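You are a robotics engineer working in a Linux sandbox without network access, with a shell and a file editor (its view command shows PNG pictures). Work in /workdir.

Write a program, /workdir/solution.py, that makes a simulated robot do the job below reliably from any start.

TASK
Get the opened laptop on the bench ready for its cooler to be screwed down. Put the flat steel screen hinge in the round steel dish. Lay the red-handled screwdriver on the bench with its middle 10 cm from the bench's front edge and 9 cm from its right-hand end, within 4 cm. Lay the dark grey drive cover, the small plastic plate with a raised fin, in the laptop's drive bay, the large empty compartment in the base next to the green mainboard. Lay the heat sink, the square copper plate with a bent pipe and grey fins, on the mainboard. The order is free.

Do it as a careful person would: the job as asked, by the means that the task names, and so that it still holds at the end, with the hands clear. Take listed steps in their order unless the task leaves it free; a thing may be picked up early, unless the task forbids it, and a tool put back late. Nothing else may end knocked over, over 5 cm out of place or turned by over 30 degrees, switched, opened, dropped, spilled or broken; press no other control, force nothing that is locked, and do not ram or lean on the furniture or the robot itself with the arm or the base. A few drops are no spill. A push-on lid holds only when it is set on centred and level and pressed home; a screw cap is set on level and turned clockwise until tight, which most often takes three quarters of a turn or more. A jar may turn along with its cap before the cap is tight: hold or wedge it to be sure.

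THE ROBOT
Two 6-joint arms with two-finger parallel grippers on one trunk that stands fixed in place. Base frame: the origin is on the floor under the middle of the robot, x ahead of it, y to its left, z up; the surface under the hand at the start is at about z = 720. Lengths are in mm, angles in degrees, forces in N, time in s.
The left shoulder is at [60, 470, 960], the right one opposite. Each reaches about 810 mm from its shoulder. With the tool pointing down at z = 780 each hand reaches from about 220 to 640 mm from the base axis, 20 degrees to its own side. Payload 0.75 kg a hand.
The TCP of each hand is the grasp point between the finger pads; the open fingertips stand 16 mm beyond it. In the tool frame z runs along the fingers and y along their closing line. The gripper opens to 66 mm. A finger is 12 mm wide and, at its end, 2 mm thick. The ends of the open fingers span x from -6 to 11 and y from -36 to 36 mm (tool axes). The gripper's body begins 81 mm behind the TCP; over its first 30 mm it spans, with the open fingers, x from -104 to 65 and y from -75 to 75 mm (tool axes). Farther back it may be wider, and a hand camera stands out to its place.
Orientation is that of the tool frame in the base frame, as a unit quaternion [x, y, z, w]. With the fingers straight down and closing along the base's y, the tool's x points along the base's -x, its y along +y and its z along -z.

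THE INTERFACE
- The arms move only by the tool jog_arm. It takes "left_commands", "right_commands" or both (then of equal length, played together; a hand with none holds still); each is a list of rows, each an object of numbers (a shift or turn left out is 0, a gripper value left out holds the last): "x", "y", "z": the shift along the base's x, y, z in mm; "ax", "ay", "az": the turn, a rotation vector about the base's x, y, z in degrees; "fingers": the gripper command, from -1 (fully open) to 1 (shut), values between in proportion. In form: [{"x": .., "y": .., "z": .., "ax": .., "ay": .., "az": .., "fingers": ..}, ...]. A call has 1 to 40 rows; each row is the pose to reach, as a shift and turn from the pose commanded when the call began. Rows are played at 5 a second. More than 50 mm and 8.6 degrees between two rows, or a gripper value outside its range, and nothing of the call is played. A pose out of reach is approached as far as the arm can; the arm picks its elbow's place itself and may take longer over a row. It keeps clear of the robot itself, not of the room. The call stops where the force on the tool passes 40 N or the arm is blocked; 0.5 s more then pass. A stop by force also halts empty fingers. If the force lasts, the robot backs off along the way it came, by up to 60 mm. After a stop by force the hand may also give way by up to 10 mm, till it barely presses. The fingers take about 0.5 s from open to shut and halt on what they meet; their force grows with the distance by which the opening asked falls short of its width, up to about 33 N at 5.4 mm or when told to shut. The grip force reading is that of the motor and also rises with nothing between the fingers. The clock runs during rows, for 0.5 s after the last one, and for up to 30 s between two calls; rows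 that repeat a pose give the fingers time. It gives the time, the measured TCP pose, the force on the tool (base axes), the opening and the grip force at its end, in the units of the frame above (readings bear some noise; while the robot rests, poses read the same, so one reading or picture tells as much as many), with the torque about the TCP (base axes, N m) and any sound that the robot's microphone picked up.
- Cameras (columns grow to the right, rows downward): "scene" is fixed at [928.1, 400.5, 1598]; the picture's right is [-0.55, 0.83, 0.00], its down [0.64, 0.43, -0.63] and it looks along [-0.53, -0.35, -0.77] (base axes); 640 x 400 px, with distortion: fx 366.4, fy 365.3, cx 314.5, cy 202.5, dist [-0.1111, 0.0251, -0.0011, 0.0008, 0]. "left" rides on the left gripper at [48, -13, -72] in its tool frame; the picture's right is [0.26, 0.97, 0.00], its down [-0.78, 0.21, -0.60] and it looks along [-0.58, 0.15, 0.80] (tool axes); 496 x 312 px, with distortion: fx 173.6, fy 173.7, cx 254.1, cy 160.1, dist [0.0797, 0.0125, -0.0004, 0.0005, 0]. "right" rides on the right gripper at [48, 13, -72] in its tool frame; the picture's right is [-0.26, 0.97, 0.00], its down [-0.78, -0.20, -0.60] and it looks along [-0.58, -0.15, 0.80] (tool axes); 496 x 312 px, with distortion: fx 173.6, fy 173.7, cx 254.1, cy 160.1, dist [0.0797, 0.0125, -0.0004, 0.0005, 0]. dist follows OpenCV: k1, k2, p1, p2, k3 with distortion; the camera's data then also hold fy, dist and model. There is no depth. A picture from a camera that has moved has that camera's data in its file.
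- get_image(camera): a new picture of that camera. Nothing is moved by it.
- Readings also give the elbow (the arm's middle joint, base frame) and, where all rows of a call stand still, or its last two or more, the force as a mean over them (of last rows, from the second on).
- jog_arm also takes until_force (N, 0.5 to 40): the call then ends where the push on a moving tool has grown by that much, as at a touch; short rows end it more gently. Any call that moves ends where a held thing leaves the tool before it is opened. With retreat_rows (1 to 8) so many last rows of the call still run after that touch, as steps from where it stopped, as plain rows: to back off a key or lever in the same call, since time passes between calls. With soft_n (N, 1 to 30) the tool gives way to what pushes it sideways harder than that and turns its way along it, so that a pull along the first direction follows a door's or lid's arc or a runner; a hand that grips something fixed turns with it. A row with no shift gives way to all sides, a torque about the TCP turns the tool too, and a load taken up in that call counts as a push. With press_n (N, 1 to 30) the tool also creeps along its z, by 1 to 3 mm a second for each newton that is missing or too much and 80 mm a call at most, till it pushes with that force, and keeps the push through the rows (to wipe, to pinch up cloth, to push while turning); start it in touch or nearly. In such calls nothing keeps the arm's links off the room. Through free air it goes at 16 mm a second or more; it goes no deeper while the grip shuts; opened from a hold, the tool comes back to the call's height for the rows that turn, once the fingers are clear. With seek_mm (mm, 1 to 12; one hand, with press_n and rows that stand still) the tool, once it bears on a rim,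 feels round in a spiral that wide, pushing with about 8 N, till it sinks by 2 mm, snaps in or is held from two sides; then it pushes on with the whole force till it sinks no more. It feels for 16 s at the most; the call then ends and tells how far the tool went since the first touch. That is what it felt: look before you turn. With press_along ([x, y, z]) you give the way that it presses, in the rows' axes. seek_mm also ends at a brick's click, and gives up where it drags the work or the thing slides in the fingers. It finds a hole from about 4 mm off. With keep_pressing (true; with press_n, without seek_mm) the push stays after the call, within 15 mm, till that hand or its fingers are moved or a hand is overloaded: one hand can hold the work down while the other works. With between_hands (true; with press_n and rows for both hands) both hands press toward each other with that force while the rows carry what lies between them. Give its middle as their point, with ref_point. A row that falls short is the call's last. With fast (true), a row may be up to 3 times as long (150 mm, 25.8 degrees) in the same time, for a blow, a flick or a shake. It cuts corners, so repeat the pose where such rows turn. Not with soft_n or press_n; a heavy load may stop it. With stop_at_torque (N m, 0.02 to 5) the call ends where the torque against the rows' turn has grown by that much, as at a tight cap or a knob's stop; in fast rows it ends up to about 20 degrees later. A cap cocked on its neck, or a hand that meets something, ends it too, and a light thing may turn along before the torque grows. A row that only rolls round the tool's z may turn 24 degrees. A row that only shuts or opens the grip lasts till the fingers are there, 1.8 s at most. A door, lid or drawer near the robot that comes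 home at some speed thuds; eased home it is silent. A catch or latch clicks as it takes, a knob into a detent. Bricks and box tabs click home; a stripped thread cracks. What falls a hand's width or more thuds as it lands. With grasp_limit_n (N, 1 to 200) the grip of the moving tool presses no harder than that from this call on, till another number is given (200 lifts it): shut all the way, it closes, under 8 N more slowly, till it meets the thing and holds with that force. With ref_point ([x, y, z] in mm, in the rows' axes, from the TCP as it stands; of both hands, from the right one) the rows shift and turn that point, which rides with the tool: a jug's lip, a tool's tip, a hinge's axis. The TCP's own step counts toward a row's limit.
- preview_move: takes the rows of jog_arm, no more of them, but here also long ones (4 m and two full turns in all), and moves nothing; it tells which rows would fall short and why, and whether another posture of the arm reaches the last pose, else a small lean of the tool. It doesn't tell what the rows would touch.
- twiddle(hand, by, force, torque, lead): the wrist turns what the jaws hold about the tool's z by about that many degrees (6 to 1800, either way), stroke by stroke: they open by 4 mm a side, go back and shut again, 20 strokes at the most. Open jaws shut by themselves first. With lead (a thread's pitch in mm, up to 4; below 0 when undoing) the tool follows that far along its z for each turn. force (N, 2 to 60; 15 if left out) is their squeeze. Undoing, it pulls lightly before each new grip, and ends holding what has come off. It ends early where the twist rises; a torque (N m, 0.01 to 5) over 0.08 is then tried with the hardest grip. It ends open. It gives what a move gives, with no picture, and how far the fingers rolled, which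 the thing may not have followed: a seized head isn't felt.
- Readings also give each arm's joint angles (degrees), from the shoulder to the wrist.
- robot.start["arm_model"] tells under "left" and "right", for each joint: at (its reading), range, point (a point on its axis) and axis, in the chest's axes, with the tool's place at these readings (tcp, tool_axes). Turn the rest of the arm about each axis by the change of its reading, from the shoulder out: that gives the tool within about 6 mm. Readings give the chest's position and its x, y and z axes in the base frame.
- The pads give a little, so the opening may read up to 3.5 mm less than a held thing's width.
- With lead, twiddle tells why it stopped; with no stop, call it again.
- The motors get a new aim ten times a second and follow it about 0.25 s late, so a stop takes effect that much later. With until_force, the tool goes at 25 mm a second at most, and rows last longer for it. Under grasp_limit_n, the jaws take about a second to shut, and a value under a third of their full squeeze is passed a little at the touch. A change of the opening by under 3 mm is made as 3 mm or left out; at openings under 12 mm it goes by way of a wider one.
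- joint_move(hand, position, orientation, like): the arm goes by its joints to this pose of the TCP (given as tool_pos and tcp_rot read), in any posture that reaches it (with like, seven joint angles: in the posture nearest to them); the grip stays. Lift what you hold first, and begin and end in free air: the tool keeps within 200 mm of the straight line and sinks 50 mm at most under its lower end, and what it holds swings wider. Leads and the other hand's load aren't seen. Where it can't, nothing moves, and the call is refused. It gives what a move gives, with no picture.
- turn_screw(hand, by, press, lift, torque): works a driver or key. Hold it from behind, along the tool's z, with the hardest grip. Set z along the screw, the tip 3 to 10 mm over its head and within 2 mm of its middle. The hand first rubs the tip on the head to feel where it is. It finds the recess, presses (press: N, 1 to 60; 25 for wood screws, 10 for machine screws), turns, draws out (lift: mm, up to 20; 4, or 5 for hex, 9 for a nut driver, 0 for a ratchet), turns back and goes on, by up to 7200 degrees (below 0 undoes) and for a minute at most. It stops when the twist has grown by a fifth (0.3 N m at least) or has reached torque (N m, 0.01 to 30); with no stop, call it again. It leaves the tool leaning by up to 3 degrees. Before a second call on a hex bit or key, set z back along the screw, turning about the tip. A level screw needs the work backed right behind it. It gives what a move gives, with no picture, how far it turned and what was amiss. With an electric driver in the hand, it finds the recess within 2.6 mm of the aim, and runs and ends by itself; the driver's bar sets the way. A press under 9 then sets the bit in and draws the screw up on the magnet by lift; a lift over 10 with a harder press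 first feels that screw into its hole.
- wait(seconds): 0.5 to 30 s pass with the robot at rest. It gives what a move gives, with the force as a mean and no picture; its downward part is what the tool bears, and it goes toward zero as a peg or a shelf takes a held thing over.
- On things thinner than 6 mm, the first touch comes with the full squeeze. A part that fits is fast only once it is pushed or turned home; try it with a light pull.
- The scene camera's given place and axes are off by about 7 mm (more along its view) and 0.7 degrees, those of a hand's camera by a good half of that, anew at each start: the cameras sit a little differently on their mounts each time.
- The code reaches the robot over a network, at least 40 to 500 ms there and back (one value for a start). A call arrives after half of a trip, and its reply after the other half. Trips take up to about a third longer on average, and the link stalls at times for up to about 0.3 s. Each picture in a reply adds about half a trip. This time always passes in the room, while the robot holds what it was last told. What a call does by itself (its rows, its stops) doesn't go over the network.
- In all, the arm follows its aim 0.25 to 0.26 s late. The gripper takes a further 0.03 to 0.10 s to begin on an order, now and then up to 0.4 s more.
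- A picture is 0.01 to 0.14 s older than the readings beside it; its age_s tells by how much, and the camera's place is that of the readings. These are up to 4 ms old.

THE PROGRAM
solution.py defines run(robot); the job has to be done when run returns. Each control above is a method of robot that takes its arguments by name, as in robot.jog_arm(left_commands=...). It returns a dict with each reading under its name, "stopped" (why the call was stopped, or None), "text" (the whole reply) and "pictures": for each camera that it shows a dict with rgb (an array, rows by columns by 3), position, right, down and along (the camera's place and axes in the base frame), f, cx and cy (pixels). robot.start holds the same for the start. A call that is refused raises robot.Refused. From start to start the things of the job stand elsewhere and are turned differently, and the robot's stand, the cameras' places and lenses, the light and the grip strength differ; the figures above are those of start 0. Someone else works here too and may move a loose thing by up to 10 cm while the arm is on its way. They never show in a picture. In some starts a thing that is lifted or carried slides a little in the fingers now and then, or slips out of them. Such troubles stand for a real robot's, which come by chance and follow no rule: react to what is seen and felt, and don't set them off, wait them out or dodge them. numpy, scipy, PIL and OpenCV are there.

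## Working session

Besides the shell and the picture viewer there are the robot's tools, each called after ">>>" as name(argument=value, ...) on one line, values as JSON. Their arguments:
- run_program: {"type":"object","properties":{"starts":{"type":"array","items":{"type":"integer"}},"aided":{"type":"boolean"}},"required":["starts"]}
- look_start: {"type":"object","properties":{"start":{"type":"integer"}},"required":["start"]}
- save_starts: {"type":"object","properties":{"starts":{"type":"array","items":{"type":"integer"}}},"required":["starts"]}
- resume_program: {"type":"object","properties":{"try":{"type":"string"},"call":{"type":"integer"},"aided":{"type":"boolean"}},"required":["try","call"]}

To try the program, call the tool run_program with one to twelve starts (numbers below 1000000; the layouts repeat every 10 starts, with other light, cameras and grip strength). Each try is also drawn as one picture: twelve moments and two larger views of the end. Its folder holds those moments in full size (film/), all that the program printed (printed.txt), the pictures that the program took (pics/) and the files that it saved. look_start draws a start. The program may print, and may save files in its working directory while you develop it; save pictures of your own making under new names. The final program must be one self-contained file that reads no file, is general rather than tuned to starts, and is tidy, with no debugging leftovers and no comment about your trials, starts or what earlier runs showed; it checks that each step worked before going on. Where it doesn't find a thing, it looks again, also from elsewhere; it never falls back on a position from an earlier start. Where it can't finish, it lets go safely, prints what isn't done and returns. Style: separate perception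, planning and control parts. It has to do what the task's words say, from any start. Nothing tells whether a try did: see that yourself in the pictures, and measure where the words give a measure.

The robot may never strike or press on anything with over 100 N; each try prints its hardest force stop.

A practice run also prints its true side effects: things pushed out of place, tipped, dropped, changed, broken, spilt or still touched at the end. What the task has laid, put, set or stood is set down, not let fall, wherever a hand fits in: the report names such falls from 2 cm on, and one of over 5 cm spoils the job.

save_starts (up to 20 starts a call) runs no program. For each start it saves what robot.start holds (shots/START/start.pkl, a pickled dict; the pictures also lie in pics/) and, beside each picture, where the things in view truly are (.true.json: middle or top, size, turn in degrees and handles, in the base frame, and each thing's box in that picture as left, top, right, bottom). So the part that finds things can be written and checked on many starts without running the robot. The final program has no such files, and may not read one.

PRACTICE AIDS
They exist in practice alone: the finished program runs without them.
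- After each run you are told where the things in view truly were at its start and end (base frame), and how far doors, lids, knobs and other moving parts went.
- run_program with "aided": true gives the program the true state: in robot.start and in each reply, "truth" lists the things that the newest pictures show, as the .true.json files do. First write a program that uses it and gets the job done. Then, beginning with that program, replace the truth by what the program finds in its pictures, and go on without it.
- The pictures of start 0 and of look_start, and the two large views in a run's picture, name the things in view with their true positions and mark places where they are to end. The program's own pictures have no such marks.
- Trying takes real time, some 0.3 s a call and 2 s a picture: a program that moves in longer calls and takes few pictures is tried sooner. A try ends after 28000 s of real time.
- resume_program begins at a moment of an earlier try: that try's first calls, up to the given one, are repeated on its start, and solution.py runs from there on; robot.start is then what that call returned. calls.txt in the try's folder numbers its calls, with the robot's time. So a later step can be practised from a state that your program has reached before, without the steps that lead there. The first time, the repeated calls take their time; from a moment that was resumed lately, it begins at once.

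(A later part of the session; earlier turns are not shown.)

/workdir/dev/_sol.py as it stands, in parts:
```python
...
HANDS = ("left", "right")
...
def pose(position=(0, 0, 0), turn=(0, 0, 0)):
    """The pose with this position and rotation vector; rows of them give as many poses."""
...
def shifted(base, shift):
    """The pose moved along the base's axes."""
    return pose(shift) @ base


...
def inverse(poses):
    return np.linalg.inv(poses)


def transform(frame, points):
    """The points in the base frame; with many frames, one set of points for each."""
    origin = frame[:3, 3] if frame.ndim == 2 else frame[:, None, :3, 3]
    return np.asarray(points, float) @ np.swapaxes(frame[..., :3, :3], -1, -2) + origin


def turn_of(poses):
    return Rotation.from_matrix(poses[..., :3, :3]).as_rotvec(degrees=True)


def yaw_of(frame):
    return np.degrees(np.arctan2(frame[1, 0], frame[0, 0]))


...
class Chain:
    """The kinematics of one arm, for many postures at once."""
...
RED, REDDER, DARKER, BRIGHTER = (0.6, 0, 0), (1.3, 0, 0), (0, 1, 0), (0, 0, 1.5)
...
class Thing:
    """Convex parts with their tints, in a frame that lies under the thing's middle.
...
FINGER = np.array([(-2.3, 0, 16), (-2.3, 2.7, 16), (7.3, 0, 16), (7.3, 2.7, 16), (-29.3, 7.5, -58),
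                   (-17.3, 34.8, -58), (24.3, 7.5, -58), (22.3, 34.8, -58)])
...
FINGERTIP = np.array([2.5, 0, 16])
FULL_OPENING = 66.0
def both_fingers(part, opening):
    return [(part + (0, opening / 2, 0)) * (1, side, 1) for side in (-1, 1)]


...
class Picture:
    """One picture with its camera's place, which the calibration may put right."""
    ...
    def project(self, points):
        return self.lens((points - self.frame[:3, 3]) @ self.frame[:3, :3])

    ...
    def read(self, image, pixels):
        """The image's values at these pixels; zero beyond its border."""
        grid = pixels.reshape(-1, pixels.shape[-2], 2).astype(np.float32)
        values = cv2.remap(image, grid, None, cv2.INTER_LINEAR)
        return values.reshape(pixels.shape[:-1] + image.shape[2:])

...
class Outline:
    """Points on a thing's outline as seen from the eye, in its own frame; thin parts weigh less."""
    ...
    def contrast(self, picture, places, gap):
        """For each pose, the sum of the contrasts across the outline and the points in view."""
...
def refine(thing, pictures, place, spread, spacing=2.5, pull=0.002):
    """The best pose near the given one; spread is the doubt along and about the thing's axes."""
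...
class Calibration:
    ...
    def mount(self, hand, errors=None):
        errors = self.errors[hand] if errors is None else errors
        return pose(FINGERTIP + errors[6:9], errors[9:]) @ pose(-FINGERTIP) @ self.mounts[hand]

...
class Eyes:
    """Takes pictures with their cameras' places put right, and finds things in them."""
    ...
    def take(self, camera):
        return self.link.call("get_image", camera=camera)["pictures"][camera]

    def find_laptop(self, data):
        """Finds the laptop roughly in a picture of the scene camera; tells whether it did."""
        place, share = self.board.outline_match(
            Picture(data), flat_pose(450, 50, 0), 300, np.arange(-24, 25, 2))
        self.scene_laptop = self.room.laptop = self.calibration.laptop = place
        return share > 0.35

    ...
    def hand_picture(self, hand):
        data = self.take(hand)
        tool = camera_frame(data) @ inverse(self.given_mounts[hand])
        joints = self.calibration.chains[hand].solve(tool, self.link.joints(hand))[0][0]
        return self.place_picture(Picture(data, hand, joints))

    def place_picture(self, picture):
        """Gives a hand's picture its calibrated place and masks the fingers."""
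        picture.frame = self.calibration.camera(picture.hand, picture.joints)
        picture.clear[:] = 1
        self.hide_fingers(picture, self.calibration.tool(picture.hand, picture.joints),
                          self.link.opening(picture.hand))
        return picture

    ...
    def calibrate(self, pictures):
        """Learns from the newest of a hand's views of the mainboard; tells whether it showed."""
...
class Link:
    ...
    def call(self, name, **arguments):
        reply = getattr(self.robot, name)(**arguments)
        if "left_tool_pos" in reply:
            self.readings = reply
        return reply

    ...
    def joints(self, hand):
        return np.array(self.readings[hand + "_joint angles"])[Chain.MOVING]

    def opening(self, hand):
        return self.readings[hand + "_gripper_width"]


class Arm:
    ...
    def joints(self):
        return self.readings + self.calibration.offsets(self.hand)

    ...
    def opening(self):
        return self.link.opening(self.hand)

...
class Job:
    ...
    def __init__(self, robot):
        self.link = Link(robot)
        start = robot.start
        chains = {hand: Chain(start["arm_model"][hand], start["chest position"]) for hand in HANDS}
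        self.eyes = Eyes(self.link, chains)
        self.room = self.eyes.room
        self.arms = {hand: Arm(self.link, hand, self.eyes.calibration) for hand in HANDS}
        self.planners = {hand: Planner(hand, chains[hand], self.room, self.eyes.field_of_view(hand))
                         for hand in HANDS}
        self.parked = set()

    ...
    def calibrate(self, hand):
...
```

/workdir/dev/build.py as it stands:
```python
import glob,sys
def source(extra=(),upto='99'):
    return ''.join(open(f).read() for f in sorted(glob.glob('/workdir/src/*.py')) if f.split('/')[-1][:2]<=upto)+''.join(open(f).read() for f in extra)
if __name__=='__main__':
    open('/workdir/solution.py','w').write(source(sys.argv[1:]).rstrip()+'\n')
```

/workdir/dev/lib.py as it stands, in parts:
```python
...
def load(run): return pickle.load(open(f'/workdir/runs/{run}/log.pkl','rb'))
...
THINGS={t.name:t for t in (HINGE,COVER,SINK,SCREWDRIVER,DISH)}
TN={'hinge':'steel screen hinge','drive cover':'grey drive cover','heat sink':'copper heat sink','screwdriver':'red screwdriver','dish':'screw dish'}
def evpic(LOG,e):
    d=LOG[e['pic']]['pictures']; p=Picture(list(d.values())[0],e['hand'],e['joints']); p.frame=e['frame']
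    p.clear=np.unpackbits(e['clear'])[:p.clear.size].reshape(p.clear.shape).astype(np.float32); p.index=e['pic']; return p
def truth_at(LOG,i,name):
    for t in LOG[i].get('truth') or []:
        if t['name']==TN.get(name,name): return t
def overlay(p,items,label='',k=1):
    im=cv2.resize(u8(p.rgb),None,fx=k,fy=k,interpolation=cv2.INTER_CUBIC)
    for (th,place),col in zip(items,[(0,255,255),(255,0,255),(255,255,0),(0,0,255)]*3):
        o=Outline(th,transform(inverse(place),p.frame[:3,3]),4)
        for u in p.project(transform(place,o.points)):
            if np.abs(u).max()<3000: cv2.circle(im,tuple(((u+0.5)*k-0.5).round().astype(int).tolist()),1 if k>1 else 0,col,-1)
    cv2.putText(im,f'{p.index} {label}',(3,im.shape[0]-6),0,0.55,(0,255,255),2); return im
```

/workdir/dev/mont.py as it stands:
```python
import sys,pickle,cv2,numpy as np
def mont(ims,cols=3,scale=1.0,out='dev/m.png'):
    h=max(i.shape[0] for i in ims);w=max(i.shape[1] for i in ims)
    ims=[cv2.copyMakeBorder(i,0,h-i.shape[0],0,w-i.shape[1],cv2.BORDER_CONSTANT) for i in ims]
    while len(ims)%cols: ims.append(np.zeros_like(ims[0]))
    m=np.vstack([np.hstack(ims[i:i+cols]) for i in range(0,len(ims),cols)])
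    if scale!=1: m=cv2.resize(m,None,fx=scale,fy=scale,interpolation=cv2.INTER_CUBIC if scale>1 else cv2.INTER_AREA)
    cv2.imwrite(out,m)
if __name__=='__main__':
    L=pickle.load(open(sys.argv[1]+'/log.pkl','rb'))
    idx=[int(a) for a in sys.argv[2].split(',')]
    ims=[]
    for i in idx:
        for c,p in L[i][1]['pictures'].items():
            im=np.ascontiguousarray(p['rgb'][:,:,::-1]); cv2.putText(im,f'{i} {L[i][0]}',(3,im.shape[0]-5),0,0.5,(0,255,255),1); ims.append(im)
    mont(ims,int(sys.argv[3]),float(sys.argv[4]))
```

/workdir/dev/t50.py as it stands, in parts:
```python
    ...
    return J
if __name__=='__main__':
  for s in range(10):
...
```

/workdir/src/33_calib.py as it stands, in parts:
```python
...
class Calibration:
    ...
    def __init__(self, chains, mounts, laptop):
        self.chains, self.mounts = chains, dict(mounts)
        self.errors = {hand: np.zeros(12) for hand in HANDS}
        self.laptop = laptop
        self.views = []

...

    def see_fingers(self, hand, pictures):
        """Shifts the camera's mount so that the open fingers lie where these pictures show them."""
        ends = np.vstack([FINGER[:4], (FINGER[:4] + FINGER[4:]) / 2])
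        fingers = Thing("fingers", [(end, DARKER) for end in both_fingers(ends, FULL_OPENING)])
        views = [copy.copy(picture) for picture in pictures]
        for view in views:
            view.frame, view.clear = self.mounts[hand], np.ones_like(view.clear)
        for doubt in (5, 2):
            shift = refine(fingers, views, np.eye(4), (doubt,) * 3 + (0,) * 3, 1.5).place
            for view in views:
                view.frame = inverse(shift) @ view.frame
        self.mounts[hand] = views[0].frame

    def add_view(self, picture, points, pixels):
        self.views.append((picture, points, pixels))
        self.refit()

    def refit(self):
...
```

View /workdir/dev/m.png

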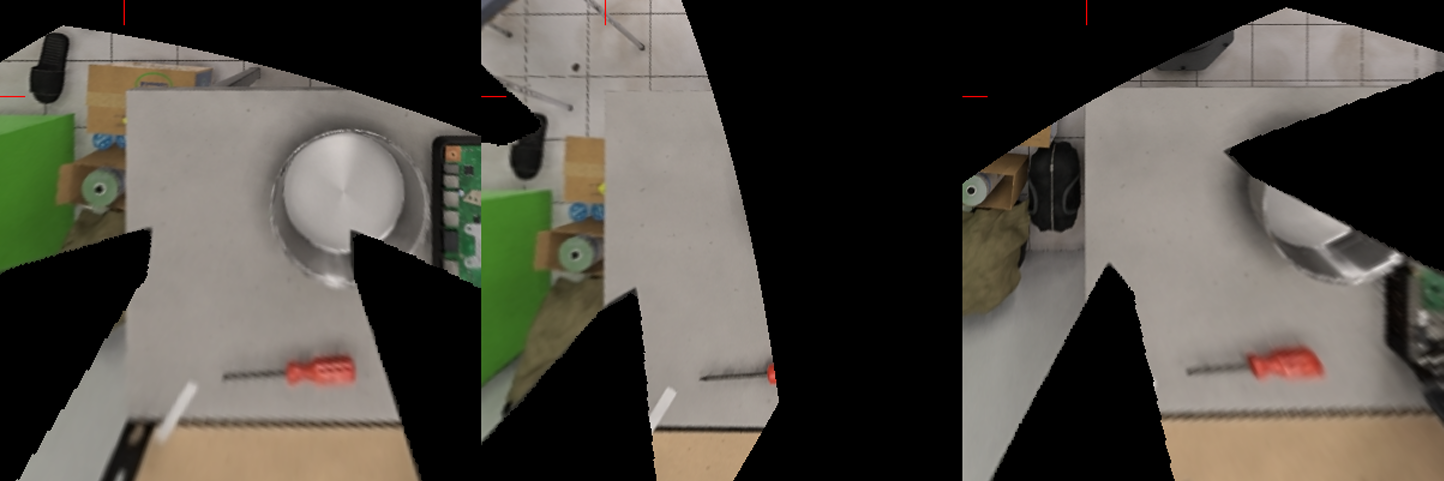

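```bash
cd /workdir/dev; cat > t51.py <<'EOF'
from lib import *
class FakeLink(Link):
    def __init__(s,LOG): s.LOG=LOG; s.start=s.readings=LOG[0]; s.i=0
    def at(s,i):
        s.i=i; s.readings=[d for d in s.LOG[:i+1] if 'left_tool_pos' in d][-1]
    def call(s,name,**k): return s.LOG[s.i]
def replay(run):
    LOG,EV=load(run); link=FakeLink(LOG); st=LOG[0]
    chains={h:Chain(st['arm_model'][h],st['chest position']) for h in HANDS}
    E=Eyes(link,chains); E.find_laptop(st['pictures']['scene'])
    def pic(i):
        link.at(i); p=E.hand_picture(LOG[i]['call'][1]['camera']); p.index=i; return p
    first=min(e['pic'] for e in EV if e['kind']=='bench')
    ps={h:[] for h in HANDS}
    for i in range(1,first):
        if LOG[i]['call'][0]=='get_image':
            p=pic(i); ps[p.hand].append(p); E.calibrate(ps[p.hand])
    return LOG,EV,E,pic,ps
if __name__=='__main__':
    LOG,EV,E,pic,ps=replay(sys.argv[1]); C=E.calibration
    def report():
        print(C.errors['left'].round(1),C.errors['right'].round(1),C.laptop[:2,3],yaw_of(C.laptop))
        for p,pts,pix in C.views:
            E.place_picture(p); r=p.project(transform(C.laptop,pts))-pix
            print('  ',p.index,p.hand[0],p.joints.round(),len(pts),'rms %.2f'%np.sqrt((r**2).mean()),r.mean(0))
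        for e in EV:
            if e['kind']=='cand' and e['hand'] and e['found'] and e['thing'] in('screwdriver','heat sink') :
                p=pic(e['pic']); th=THINGS[e['thing']]; s=refine(th,[p],e['found'][0][0],(5,5,5,0,0,2),2,pull=0.0005); s=refine(th,[p],s.place,(2,2,4,0,0,1),2,pull=0.0005)
                t=truth_at(LOG,e['pic'],th.name); print(e['pic'],th.name,(s.place[:2,3]-t['centre'][:2]).round(1),s.place[2,3].round(1),round(s.quality,2))
    report()
    for i in (28,30,32,35,37,39,43,45,47):
        p=pic(i); print(i,E.calibrate(ps[p.hand]+[p]),end='; ')
    report()
EOF
python3 t51.py 009_start4
```

```text
[-0.4 -0.2  0.1 -0.1 -0.   0.5  0.3 -0.  -0.2 -0.4  0.3 -0. ] [-1.4 -1.4  1.2  4.2 -1.4 -0.   1.5  1.2 -0.2 -0.7  0.5 -0. ] [455.65  72.74] 0.7909732761844276
   3 l [58. 42. 56. -9. 77. 59.] 22 rms 0.28 [0.02 0.18]
   5 l [49. 42. 67. -1. 61.  7.] 22 rms 0.31 [-0.21 -0.18]
   7 l [ 65.  51.  58. -25.  68. 125.] 16 rms 0.43 [ 0.18 -0.23]
   9 l [41. 51. 45. 10. 87. 72.] 18 rms 0.47 [-0.02  0.38]
   11 l [56. 52. 55. -7. 66. 43.] 12 rms 0.24 [-0.11  0.  ]
   13 l [ 44.  52.  51.   7.  71. -49.] 13 rms 0.54 [ 0.45 -0.13]
   16 r [58. 45. 51. -9. 79. 59.] 21 rms 0.25 [0.04 0.21]
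   18 r [54. 47. 59. -6. 64. 98.] 18 rms 0.50 [0.27 0.36]
   20 r [ 54.  38.  82. -11.  41.  12.] 19 rms 0.58 [-0.39 -0.02]
   22 r [52. 48. 54.  0. 65. 34.] 19 rms 0.48 [-0.39 -0.32]
   24 r [ 57.  50.  59. -14.  69.  73.] 18 rms 0.85 [ 0.97 -0.49]
   26 r [ 57.  55.  45. -12.  73. 133.] 17 rms 0.36 [-0.06  0.14]
51 screwdriver [3.7 0.8] 719.9 0.73
53 screwdriver [2.1 2.1] 719.0 0.7
66 screwdriver [ 1.4 -0.6] 715.5 0.69
69 heat sink [4.6 2.3] 718.2 0.64
71 heat sink [2.7 0.7] 717.8 0.63
84 heat sink [6.8 3.2] 737.7 0.75
28 True; 30 False; 32 False; 35 True; 37 True; 39 True; 43 True; 45 True; 47 True; [-0.5 -0.3  0.3 -0.  -0.2 -0.5  0.2  0.  -0.3 -0.5  0.1  0. ] [-1.6 -0.7  0.6  4.7 -1.3  0.5  2.5  2.  -4.5 -0.4 -0.  -0. ] [456.59  73.17] -0.06366452849857948
   3 l [58. 42. 56. -9. 77. 59.] 22 rms 0.34 [0.26 0.02]
   5 l [49. 42. 67. -1. 61.  7.] 22 rms 0.36 [-0.29 -0.04]
   7 l [ 65.  51.  58. -25.  68. 125.] 16 rms 0.26 [ 0.12 -0.16]
   9 l [41. 51. 45. 10. 87. 72.] 18 rms 0.69 [-0.31  0.74]
   11 l [56. 52. 55. -7. 66. 43.] 12 rms 0.37 [ 0.07 -0.47]
   13 l [ 44.  52.  51.   7.  71. -49.] 13 rms 0.58 [ 0.54 -0.05]
   16 r [58. 45. 51. -9. 79. 59.] 21 rms 0.27 [-0.13  0.21]
   18 r [54. 47. 59. -6. 64. 98.] 18 rms 0.32 [0.13 0.1 ]
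   20 r [ 54.  38.  82. -11.  41.  12.] 19 rms 0.27 [ 0.24 -0.23]
   22 r [52. 48. 54.  0. 65. 34.] 19 rms 0.33 [-0.25 -0.3 ]
   24 r [ 57.  50.  59. -14.  69.  73.] 18 rms 0.49 [ 0.43 -0.36]
   26 r [ 57.  55.  45. -12.  73. 133.] 17 rms 0.32 [0.32 0.  ]
   28 r [ 46.  -7. 123. -12.  59.  49.] 14 rms 0.28 [0.19 0.14]
   35 r [54. 39. 65. -6. 67.  9.] 25 rms 0.18 [0.03 0.16]
   37 r [54. 40. 64. -6. 67.  9.] 24 rms 0.19 [-0.01  0.19]
   39 r [54. 40. 64. -6. 68.  8.] 24 rms 0.15 [0.1  0.13]
   43 r [ 66.  45.  67. -23.  37.  31.] 11 rms 0.80 [-0.69 -0.36]
   45 r [54. 40. 65. -6. 67.  8.] 25 rms 0.18 [-0.12  0.15]
   47 r [54. 40. 66. -5. 65.  8.] 25 rms 0.11 [-0.01  0.04]
51 screwdriver [4.2 2.2] 720.3 0.72
53 screwdriver [3.2 2.2] 719.8 0.69
66 screwdriver [3.  1.9] 717.9 0.69
69 heat sink [3.9 2.5] 718.2 0.64
71 heat sink [1.8 1.6] 717.8 0.64
84 heat sink [7.3 3.9] 737.1 0.75
```

```bash
cd /workdir/dev; cat > t52.py <<'EOF'
from t51 import *
LOG,EV,E,pic,ps=replay('009_start4'); C=E.calibration
for h in HANDS: print(h,E.given_mounts[h][:3,3],C.mounts[h][:3,3],C.mount(h)[:3,3])
ims=[]
for i in (16,53,58,3,71,76):
    p=pic(i); h=p.hand; p.frame=C.mounts[h]; o=E.link.opening(h); print(i,o)
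    th=Thing('f',[(x,DARKER) for x in both_fingers(FINGER,o)])
    ims.append(overlay(p,[(th,np.eye(4))],'',3)[240:660,450:1110])
mont(ims,2,1,'m.png')
EOF
python3 t52.py
```

```text
left [ 48.56 -12.36 -73.54] [ 46.89 -14.58 -76.33] [ 46.67 -15.27 -76.62]
right [ 48.43  13.08 -71.45] [ 50.57  10.61 -71.44] [ 51.25  10.78 -72.19]
16 66.0
53 66.0
58 15.1
3 66.0
71 66.0
76 27.2
```

View /workdir/dev/m.png

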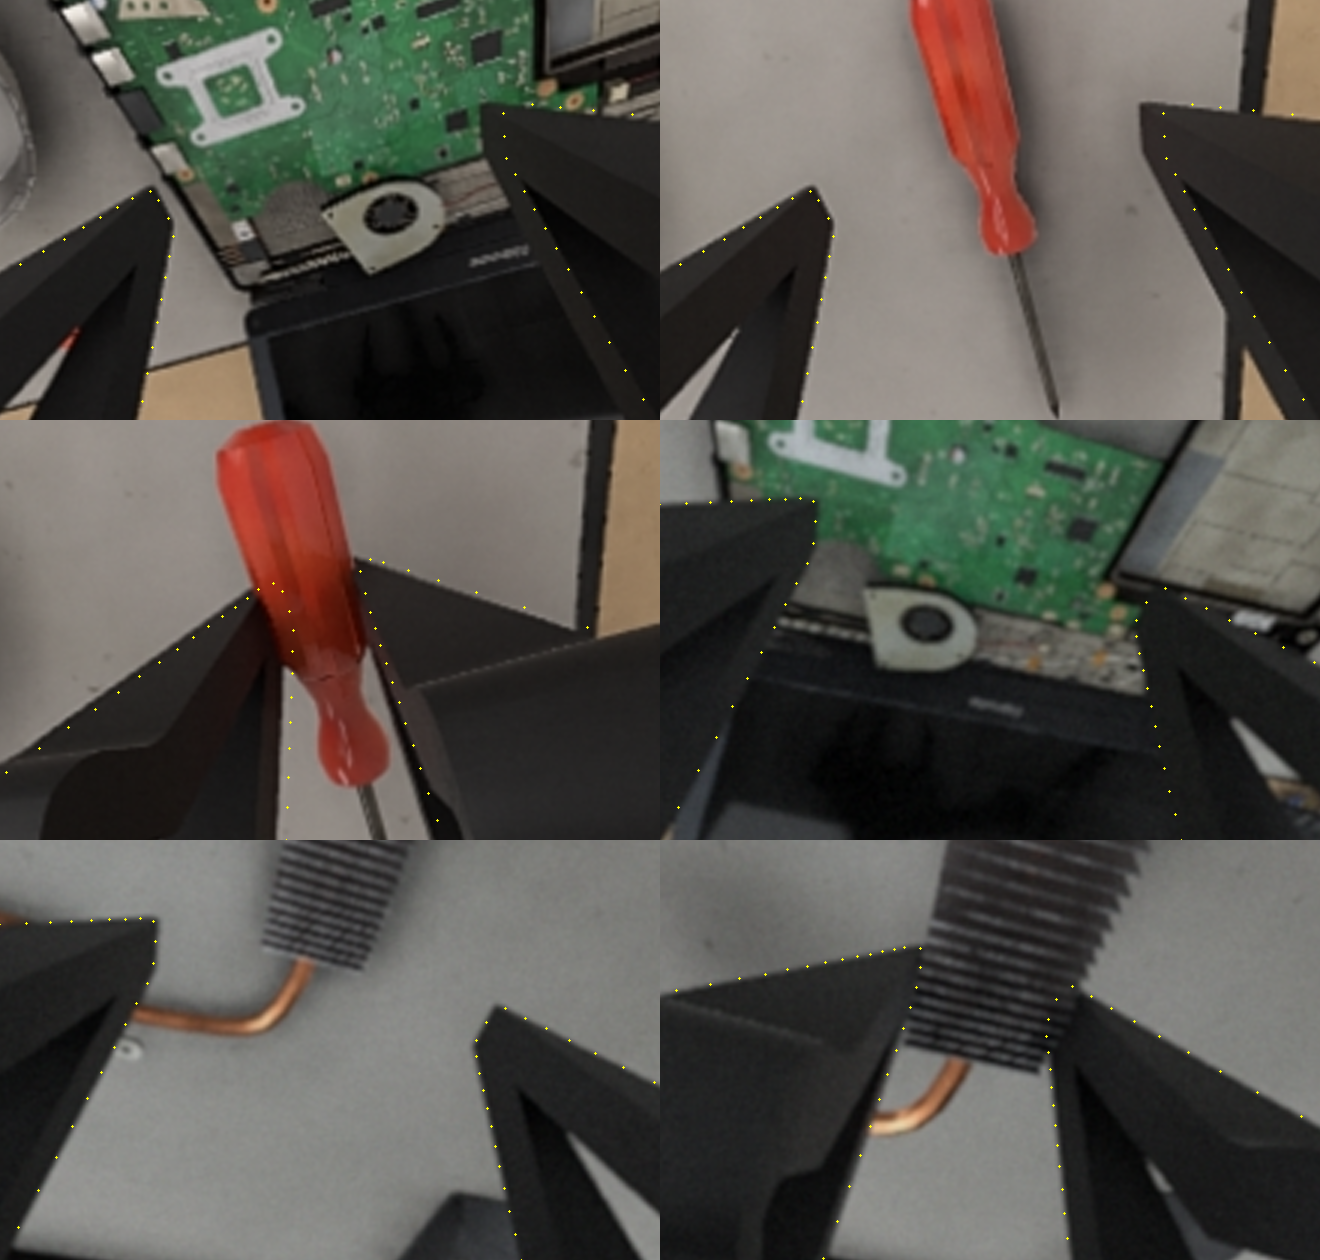

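```bash
cd /workdir; python3 - <<'EOF'
s=open('src/33_calib.py').read()
a=s.index('    def see_fingers'); b=s.index('    def add_view')
s=s[:a]+'''    def see_fingers(self, hand, pictures):
        """Shifts the camera's mount so that the open fingers lie where these pictures show them."""
        ends = np.vstack([FINGER[:4], (FINGER[:4] + FINGER[4:]) / 2])
        fingers = Thing("fingers", [(end, DARKER) for end in both_fingers(ends, FULL_OPENING)])
        mount = self.given_mounts[hand]
        outline = Outline(fingers, mount[:3, 3], 1.5)
        views = [copy.copy(picture) for picture in pictures]
        for view in views:
            view.frame, view.clear = mount, np.ones_like(view.clear)
        shift = np.zeros(3)
        for step, count in ((1.5, 8), (0.5, 4), (0.2, 3)):
            shifts = shift + step * np.mgrid[(slice(-count, count + 1),) * 3].reshape(3, -1).T
            scores = sum(outline.contrast(view, pose(shifts), step)[0] for view in views)
            shift = shifts[np.argmax(scores)]
        self.mounts[hand] = shifted(mount, -shift)

'''+s[b:]
s=s.replace("self.chains, self.mounts = chains, dict(mounts)","self.chains, self.given_mounts, self.mounts = chains, mounts, dict(mounts)")
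open('src/33_calib.py','w').write(s)
EOF
cd dev; cat > t53.py <<'EOF'
from t51 import *
for run in sys.argv[1:]:
  if run[:3]<'009':
    L=load(run); LOG=[d for t,d in L]
  else: LOG=load(run)[0]
  link=FakeLink(LOG); st=LOG[0]
  chains={h:Chain(st['arm_model'][h],st['chest position']) for h in HANDS}
  E=Eyes(link,chains); C=E.calibration
  for h in HANDS:
    ps=[]
    for i,d in enumerate(LOG[1:],1):
        if d['call'][0]=='get_image' and d['call'][1]['camera']==h:
            link.at(i)
            if link.opening(h)>65: ps.append(Picture(d['pictures'][h]))
    out=[]
    for sel in (ps[:1],ps[:2],ps[:3],ps[3:6],ps[6:12]):
        if sel: t0=time.time(); C.see_fingers(h,sel); out.append((C.mounts[h]-C.given_mounts[h])[:3,3].round(1))
    print(run,h,*out,round(time.time()-t0,1))
EOF
python3 t53.py 009_start4 008_start0 007_start2 005_start9 005_start18 005_start2 005_start0; python3 t51.py 009_start4
```

```text
009_start4 left [-6.3 -4.   9.6] [-6.2 -4.2  8. ] [-1.7 -2.5 -3.4] [-1.3 -2.3 -3.8] [-1.  -2.5 -4.9] 3.1
009_start4 right [ 1.7 -2.7  1.3] [ 2.  -2.5 -0.1] [ 1.8 -2.7  1.1] [ 4.3 -0.2 -6.4] [-0.7  1.8  4.4] 2.1
008_start0 left [ 3.3 -3.2 -2.9] [ 3.3 -3.3 -2.8] [ 3.3 -3.3 -2.8] [ 3.3 -3.3 -2.4] [ 3.3 -3.5 -2.8] 2.7
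008_start0 right [-0.2 -3.8  1.2] [-0.2 -3.8  1. ] [-0.2 -3.8  1. ] [-0.2 -3.8  1.2] 0.8
007_start2 left [-8.3  2.   8.1] [-8.3  2.   8.1] [-8.2  1.8  7.7] [-8.3  2.   7.9] [-8.3  2.   8.1] 2.5
007_start2 right [-1.7  0.5  0.3] [-1.7  0.5  0.5] [-1.7  0.5  0.5] [-1.8  0.5  1.5] [-1.8  0.5  1.5] 2.8
[-0.4 -0.2  0.1 -0.1 -0.   0.5  0.3  0.1 -0.1 -0.5  0.3 -0. ] [-1.4 -1.6  1.3  4.2 -1.4 -0.   1.8  1.5 -0.3 -0.6  0.5 -0. ] [455.82  73.15] 0.8248326573109659
   3 l [58. 42. 56. -9. 77. 59.] 21 rms 0.24 [0.01 0.18]
   5 l [49. 42. 67. -1. 61.  7.] 22 rms 0.31 [-0.21 -0.18]
   7 l [ 65.  51.  58. -25.  68. 125.] 16 rms 0.38 [ 0.14 -0.2 ]
   9 l [41. 51. 45. 10. 87. 72.] 18 rms 0.42 [0.09 0.29]
   11 l [56. 52. 55. -7. 66. 43.] 12 rms 0.20 [-0.06  0.  ]
   13 l [ 44.  52.  51.   7.  71. -49.] 13 rms 0.54 [ 0.5  -0.08]
   16 r [58. 45. 51. -9. 79. 59.] 21 rms 0.26 [0.09 0.21]
   18 r [54. 47. 59. -6. 64. 98.] 18 rms 0.53 [0.26 0.41]
   20 r [ 54.  38.  82. -11.  41.  12.] 19 rms 0.61 [-0.44 -0.05]
   22 r [52. 48. 54.  0. 65. 34.] 20 rms 0.50 [-0.42 -0.3 ]
   24 r [ 57.  50.  59. -14.  69.  73.] 18 rms 0.95 [ 1.12 -0.5 ]
   26 r [ 57.  55.  45. -12.  73. 133.] 17 rms 0.38 [-0.12  0.16]
51 screwdriver [4. 1.] 719.8 0.73
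53 screwdriver [2.3 2.4] 718.8 0.7
66 screwdriver [ 1.5 -0.7] 714.9 0.68
69 heat sink [4.5 2.4] 718.5 0.64
71 heat sink [2.7 0.8] 717.7 0.64
84 heat sink [7.2 3.6] 737.4 0.74
28 True; 30 False; 32 False; 35 True; 37 True; 39 True; 43 True; 45 True; 47 True; [-0.5 -0.2  0.3  0.  -0.1 -0.5  0.2  0.1 -0.2 -0.5  0.1 -0. ] [-1.6 -0.7  0.6  4.7 -1.3  0.5  2.8  2.2 -5.5 -0.4 -0.  -0. ] [456.46  73.31] -0.052906117155881185
   3 l [58. 42. 56. -9. 77. 59.] 21 rms 0.30 [0.25 0.03]
   5 l [49. 42. 67. -1. 61.  7.] 22 rms 0.37 [-0.29 -0.04]
   7 l [ 65.  51.  58. -25.  68. 125.] 16 rms 0.24 [ 0.08 -0.14]
   9 l [41. 51. 45. 10. 87. 72.] 18 rms 0.59 [-0.2   0.64]
   11 l [56. 52. 55. -7. 66. 43.] 12 rms 0.36 [ 0.12 -0.47]
   13 l [ 44.  52.  51.   7.  71. -49.] 13 rms 0.59 [ 0.59 -0.01]
   16 r [58. 45. 51. -9. 79. 59.] 21 rms 0.27 [-0.13  0.22]
   18 r [54. 47. 59. -6. 64. 98.] 18 rms 0.32 [0.13 0.1 ]
   20 r [ 54.  38.  82. -11.  41.  12.] 19 rms 0.28 [ 0.24 -0.24]
   22 r [52. 48. 54.  0. 65. 34.] 20 rms 0.34 [-0.21 -0.3 ]
   24 r [ 57.  50.  59. -14.  69.  73.] 18 rms 0.49 [ 0.43 -0.36]
   26 r [ 57.  55.  45. -12.  73. 133.] 17 rms 0.32 [0.32 0.01]
   28 r [ 46.  -7. 123. -12.  59.  49.] 15 rms 0.27 [0.18 0.13]
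   35 r [54. 39. 65. -6. 67.  9.] 25 rms 0.18 [0.02 0.16]
   37 r [54. 40. 64. -6. 67.  9.] 24 rms 0.19 [-0.02  0.19]
   39 r [54. 40. 64. -6. 68.  8.] 24 rms 0.15 [0.1  0.13]
   43 r [ 66.  45.  67. -23.  37.  31.] 11 rms 0.80 [-0.7  -0.36]
   45 r [54. 40. 65. -6. 67.  8.] 25 rms 0.19 [-0.12  0.15]
   47 r [54. 40. 66. -5. 65.  8.] 25 rms 0.11 [-0.02  0.04]
51 screwdriver [4.2 2.4] 720.3 0.72
53 screwdriver [3.2 2.4] 719.9 0.69
66 screwdriver [3. 2.] 717.8 0.69
69 heat sink [3.7 2.4] 718.5 0.64
71 heat sink [1.6 1.5] 717.9 0.64
84 heat sink [7.2 4. ] 737.0 0.75Traceback (most recent call last):
  File "/workdir/dev/t53.py", line 12, in <module>
    if d['call'][0]=='get_image' and d['call'][1]['camera']==h:
       ~^^^^^^^^
KeyError: 'call'
```

```bash
cd /workdir/dev; cat > t54.py <<'EOF'
from t51 import *
def getps(run):
  if run[:3]<'009': LOG=[d for t,d in load(run)]
  else: LOG=load(run)[0]
  link=FakeLink(LOG); st=LOG[0]
  chains={h:Chain(st['arm_model'][h],st['chest position']) for h in HANDS}
  E=Eyes(link,chains); out={}
  for h in HANDS:
    ps=[]
    for i,d in enumerate(LOG[1:],1):
        if 'call' in d and d['call'][0]=='get_image' and d['call'][1]['camera']==h:
            link.at(i)
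            if link.opening(h)>65: ps.append(d['pictures'][h])
    out[h]=ps
  return E,out
if __name__=='__main__':
  ims=[]
  for run in sys.argv[1:]:
    E,PS=getps(run)
    for h in HANDS:
        d=dict(PS[h][0]); d['rgb']=np.percentile([x['rgb'] for x in PS[h]],75,axis=0); p=Picture(d); p.index=run; p.frame=E.given_mounts[h]
        ends=np.vstack([FINGER[:4],(FINGER[:4]+FINGER[4:])/2]); th=Thing('f',[(x,DARKER) for x in both_fingers(ends,66)])
        best=None
        for z in (-6,0,6):
            s=refine(th,[p],pose((0,0,z)),(4,4,4,1.5,1.5,1.5),1.5,0); s=refine(th,[p],s.place,(1.5,1.5,2,1,1,1),1.5,0)
            print(run,h,d['f'],round(s.quality,3),(inverse(s.place)@p.frame-p.frame)[:3,3].round(1),turn_of(s.place).round(1),transform(s.place,FINGERTIP)-FINGERTIP)
            if best is None or s.quality>best.quality: best=s
        ims.append(overlay(p,[(th,best.place)],h,3)[200:660,400:1110]); 
  mont(ims,2,1,'m.png')
EOF
python3 t54.py 009_start4 008_start0
```

```text
009_start4 left 173.6 0.664 [-1.3 -3.6 -2.4] [0.5 0.4 0.5] [1.72 2.38 2.81]
009_start4 left 173.6 0.663 [-1.5 -3.6 -2.5] [0.5 0.2 0.5] [1.66 2.35 2.83]
009_start4 left 173.6 0.663 [-1.3 -3.8 -2.4] [0.6 0.3 0.6] [1.7  2.36 2.8 ]
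009_start4 right 173.6 0.685 [ 6.   0.8 -5.9] [-0.3  1.2 -0.3] [-4.13 -0.03  6.99]
009_start4 right 173.6 0.686 [ 5.9  0.8 -5.7] [-0.4  1.2 -0.3] [-4.1  -0.    6.87]
009_start4 right 173.6 0.685 [ 5.9  0.8 -5.9] [-0.3  1.1 -0.3] [-4.16 -0.02  7.  ]
008_start0 left 173.6 0.667 [ 3.2 -6.5 -1.5] [1.1 0.4 1.2] [-2.91  3.69  2.23]
008_start0 left 173.6 0.665 [ 3.1 -6.7 -1.5] [1.2 0.4 1.3] [-2.86  3.68  2.23]
008_start0 left 173.6 0.662 [ 3.6 -5.2 -1.6] [0.6 0.6 0.7] [-2.9   3.6   2.29]
008_start0 right 173.6 0.663 [ 0.1 -3.3  2.6] [-0.2  0.5 -0.3] [ 0.62  3.77 -2.18]
008_start0 right 173.6 0.662 [ 0.1 -3.4  2.6] [-0.1  0.6 -0.3] [ 0.63  3.76 -2.18]
008_start0 right 173.6 0.663 [ 0.1 -3.2  2.6] [-0.2  0.5 -0.3] [ 0.62  3.74 -2.15]
```

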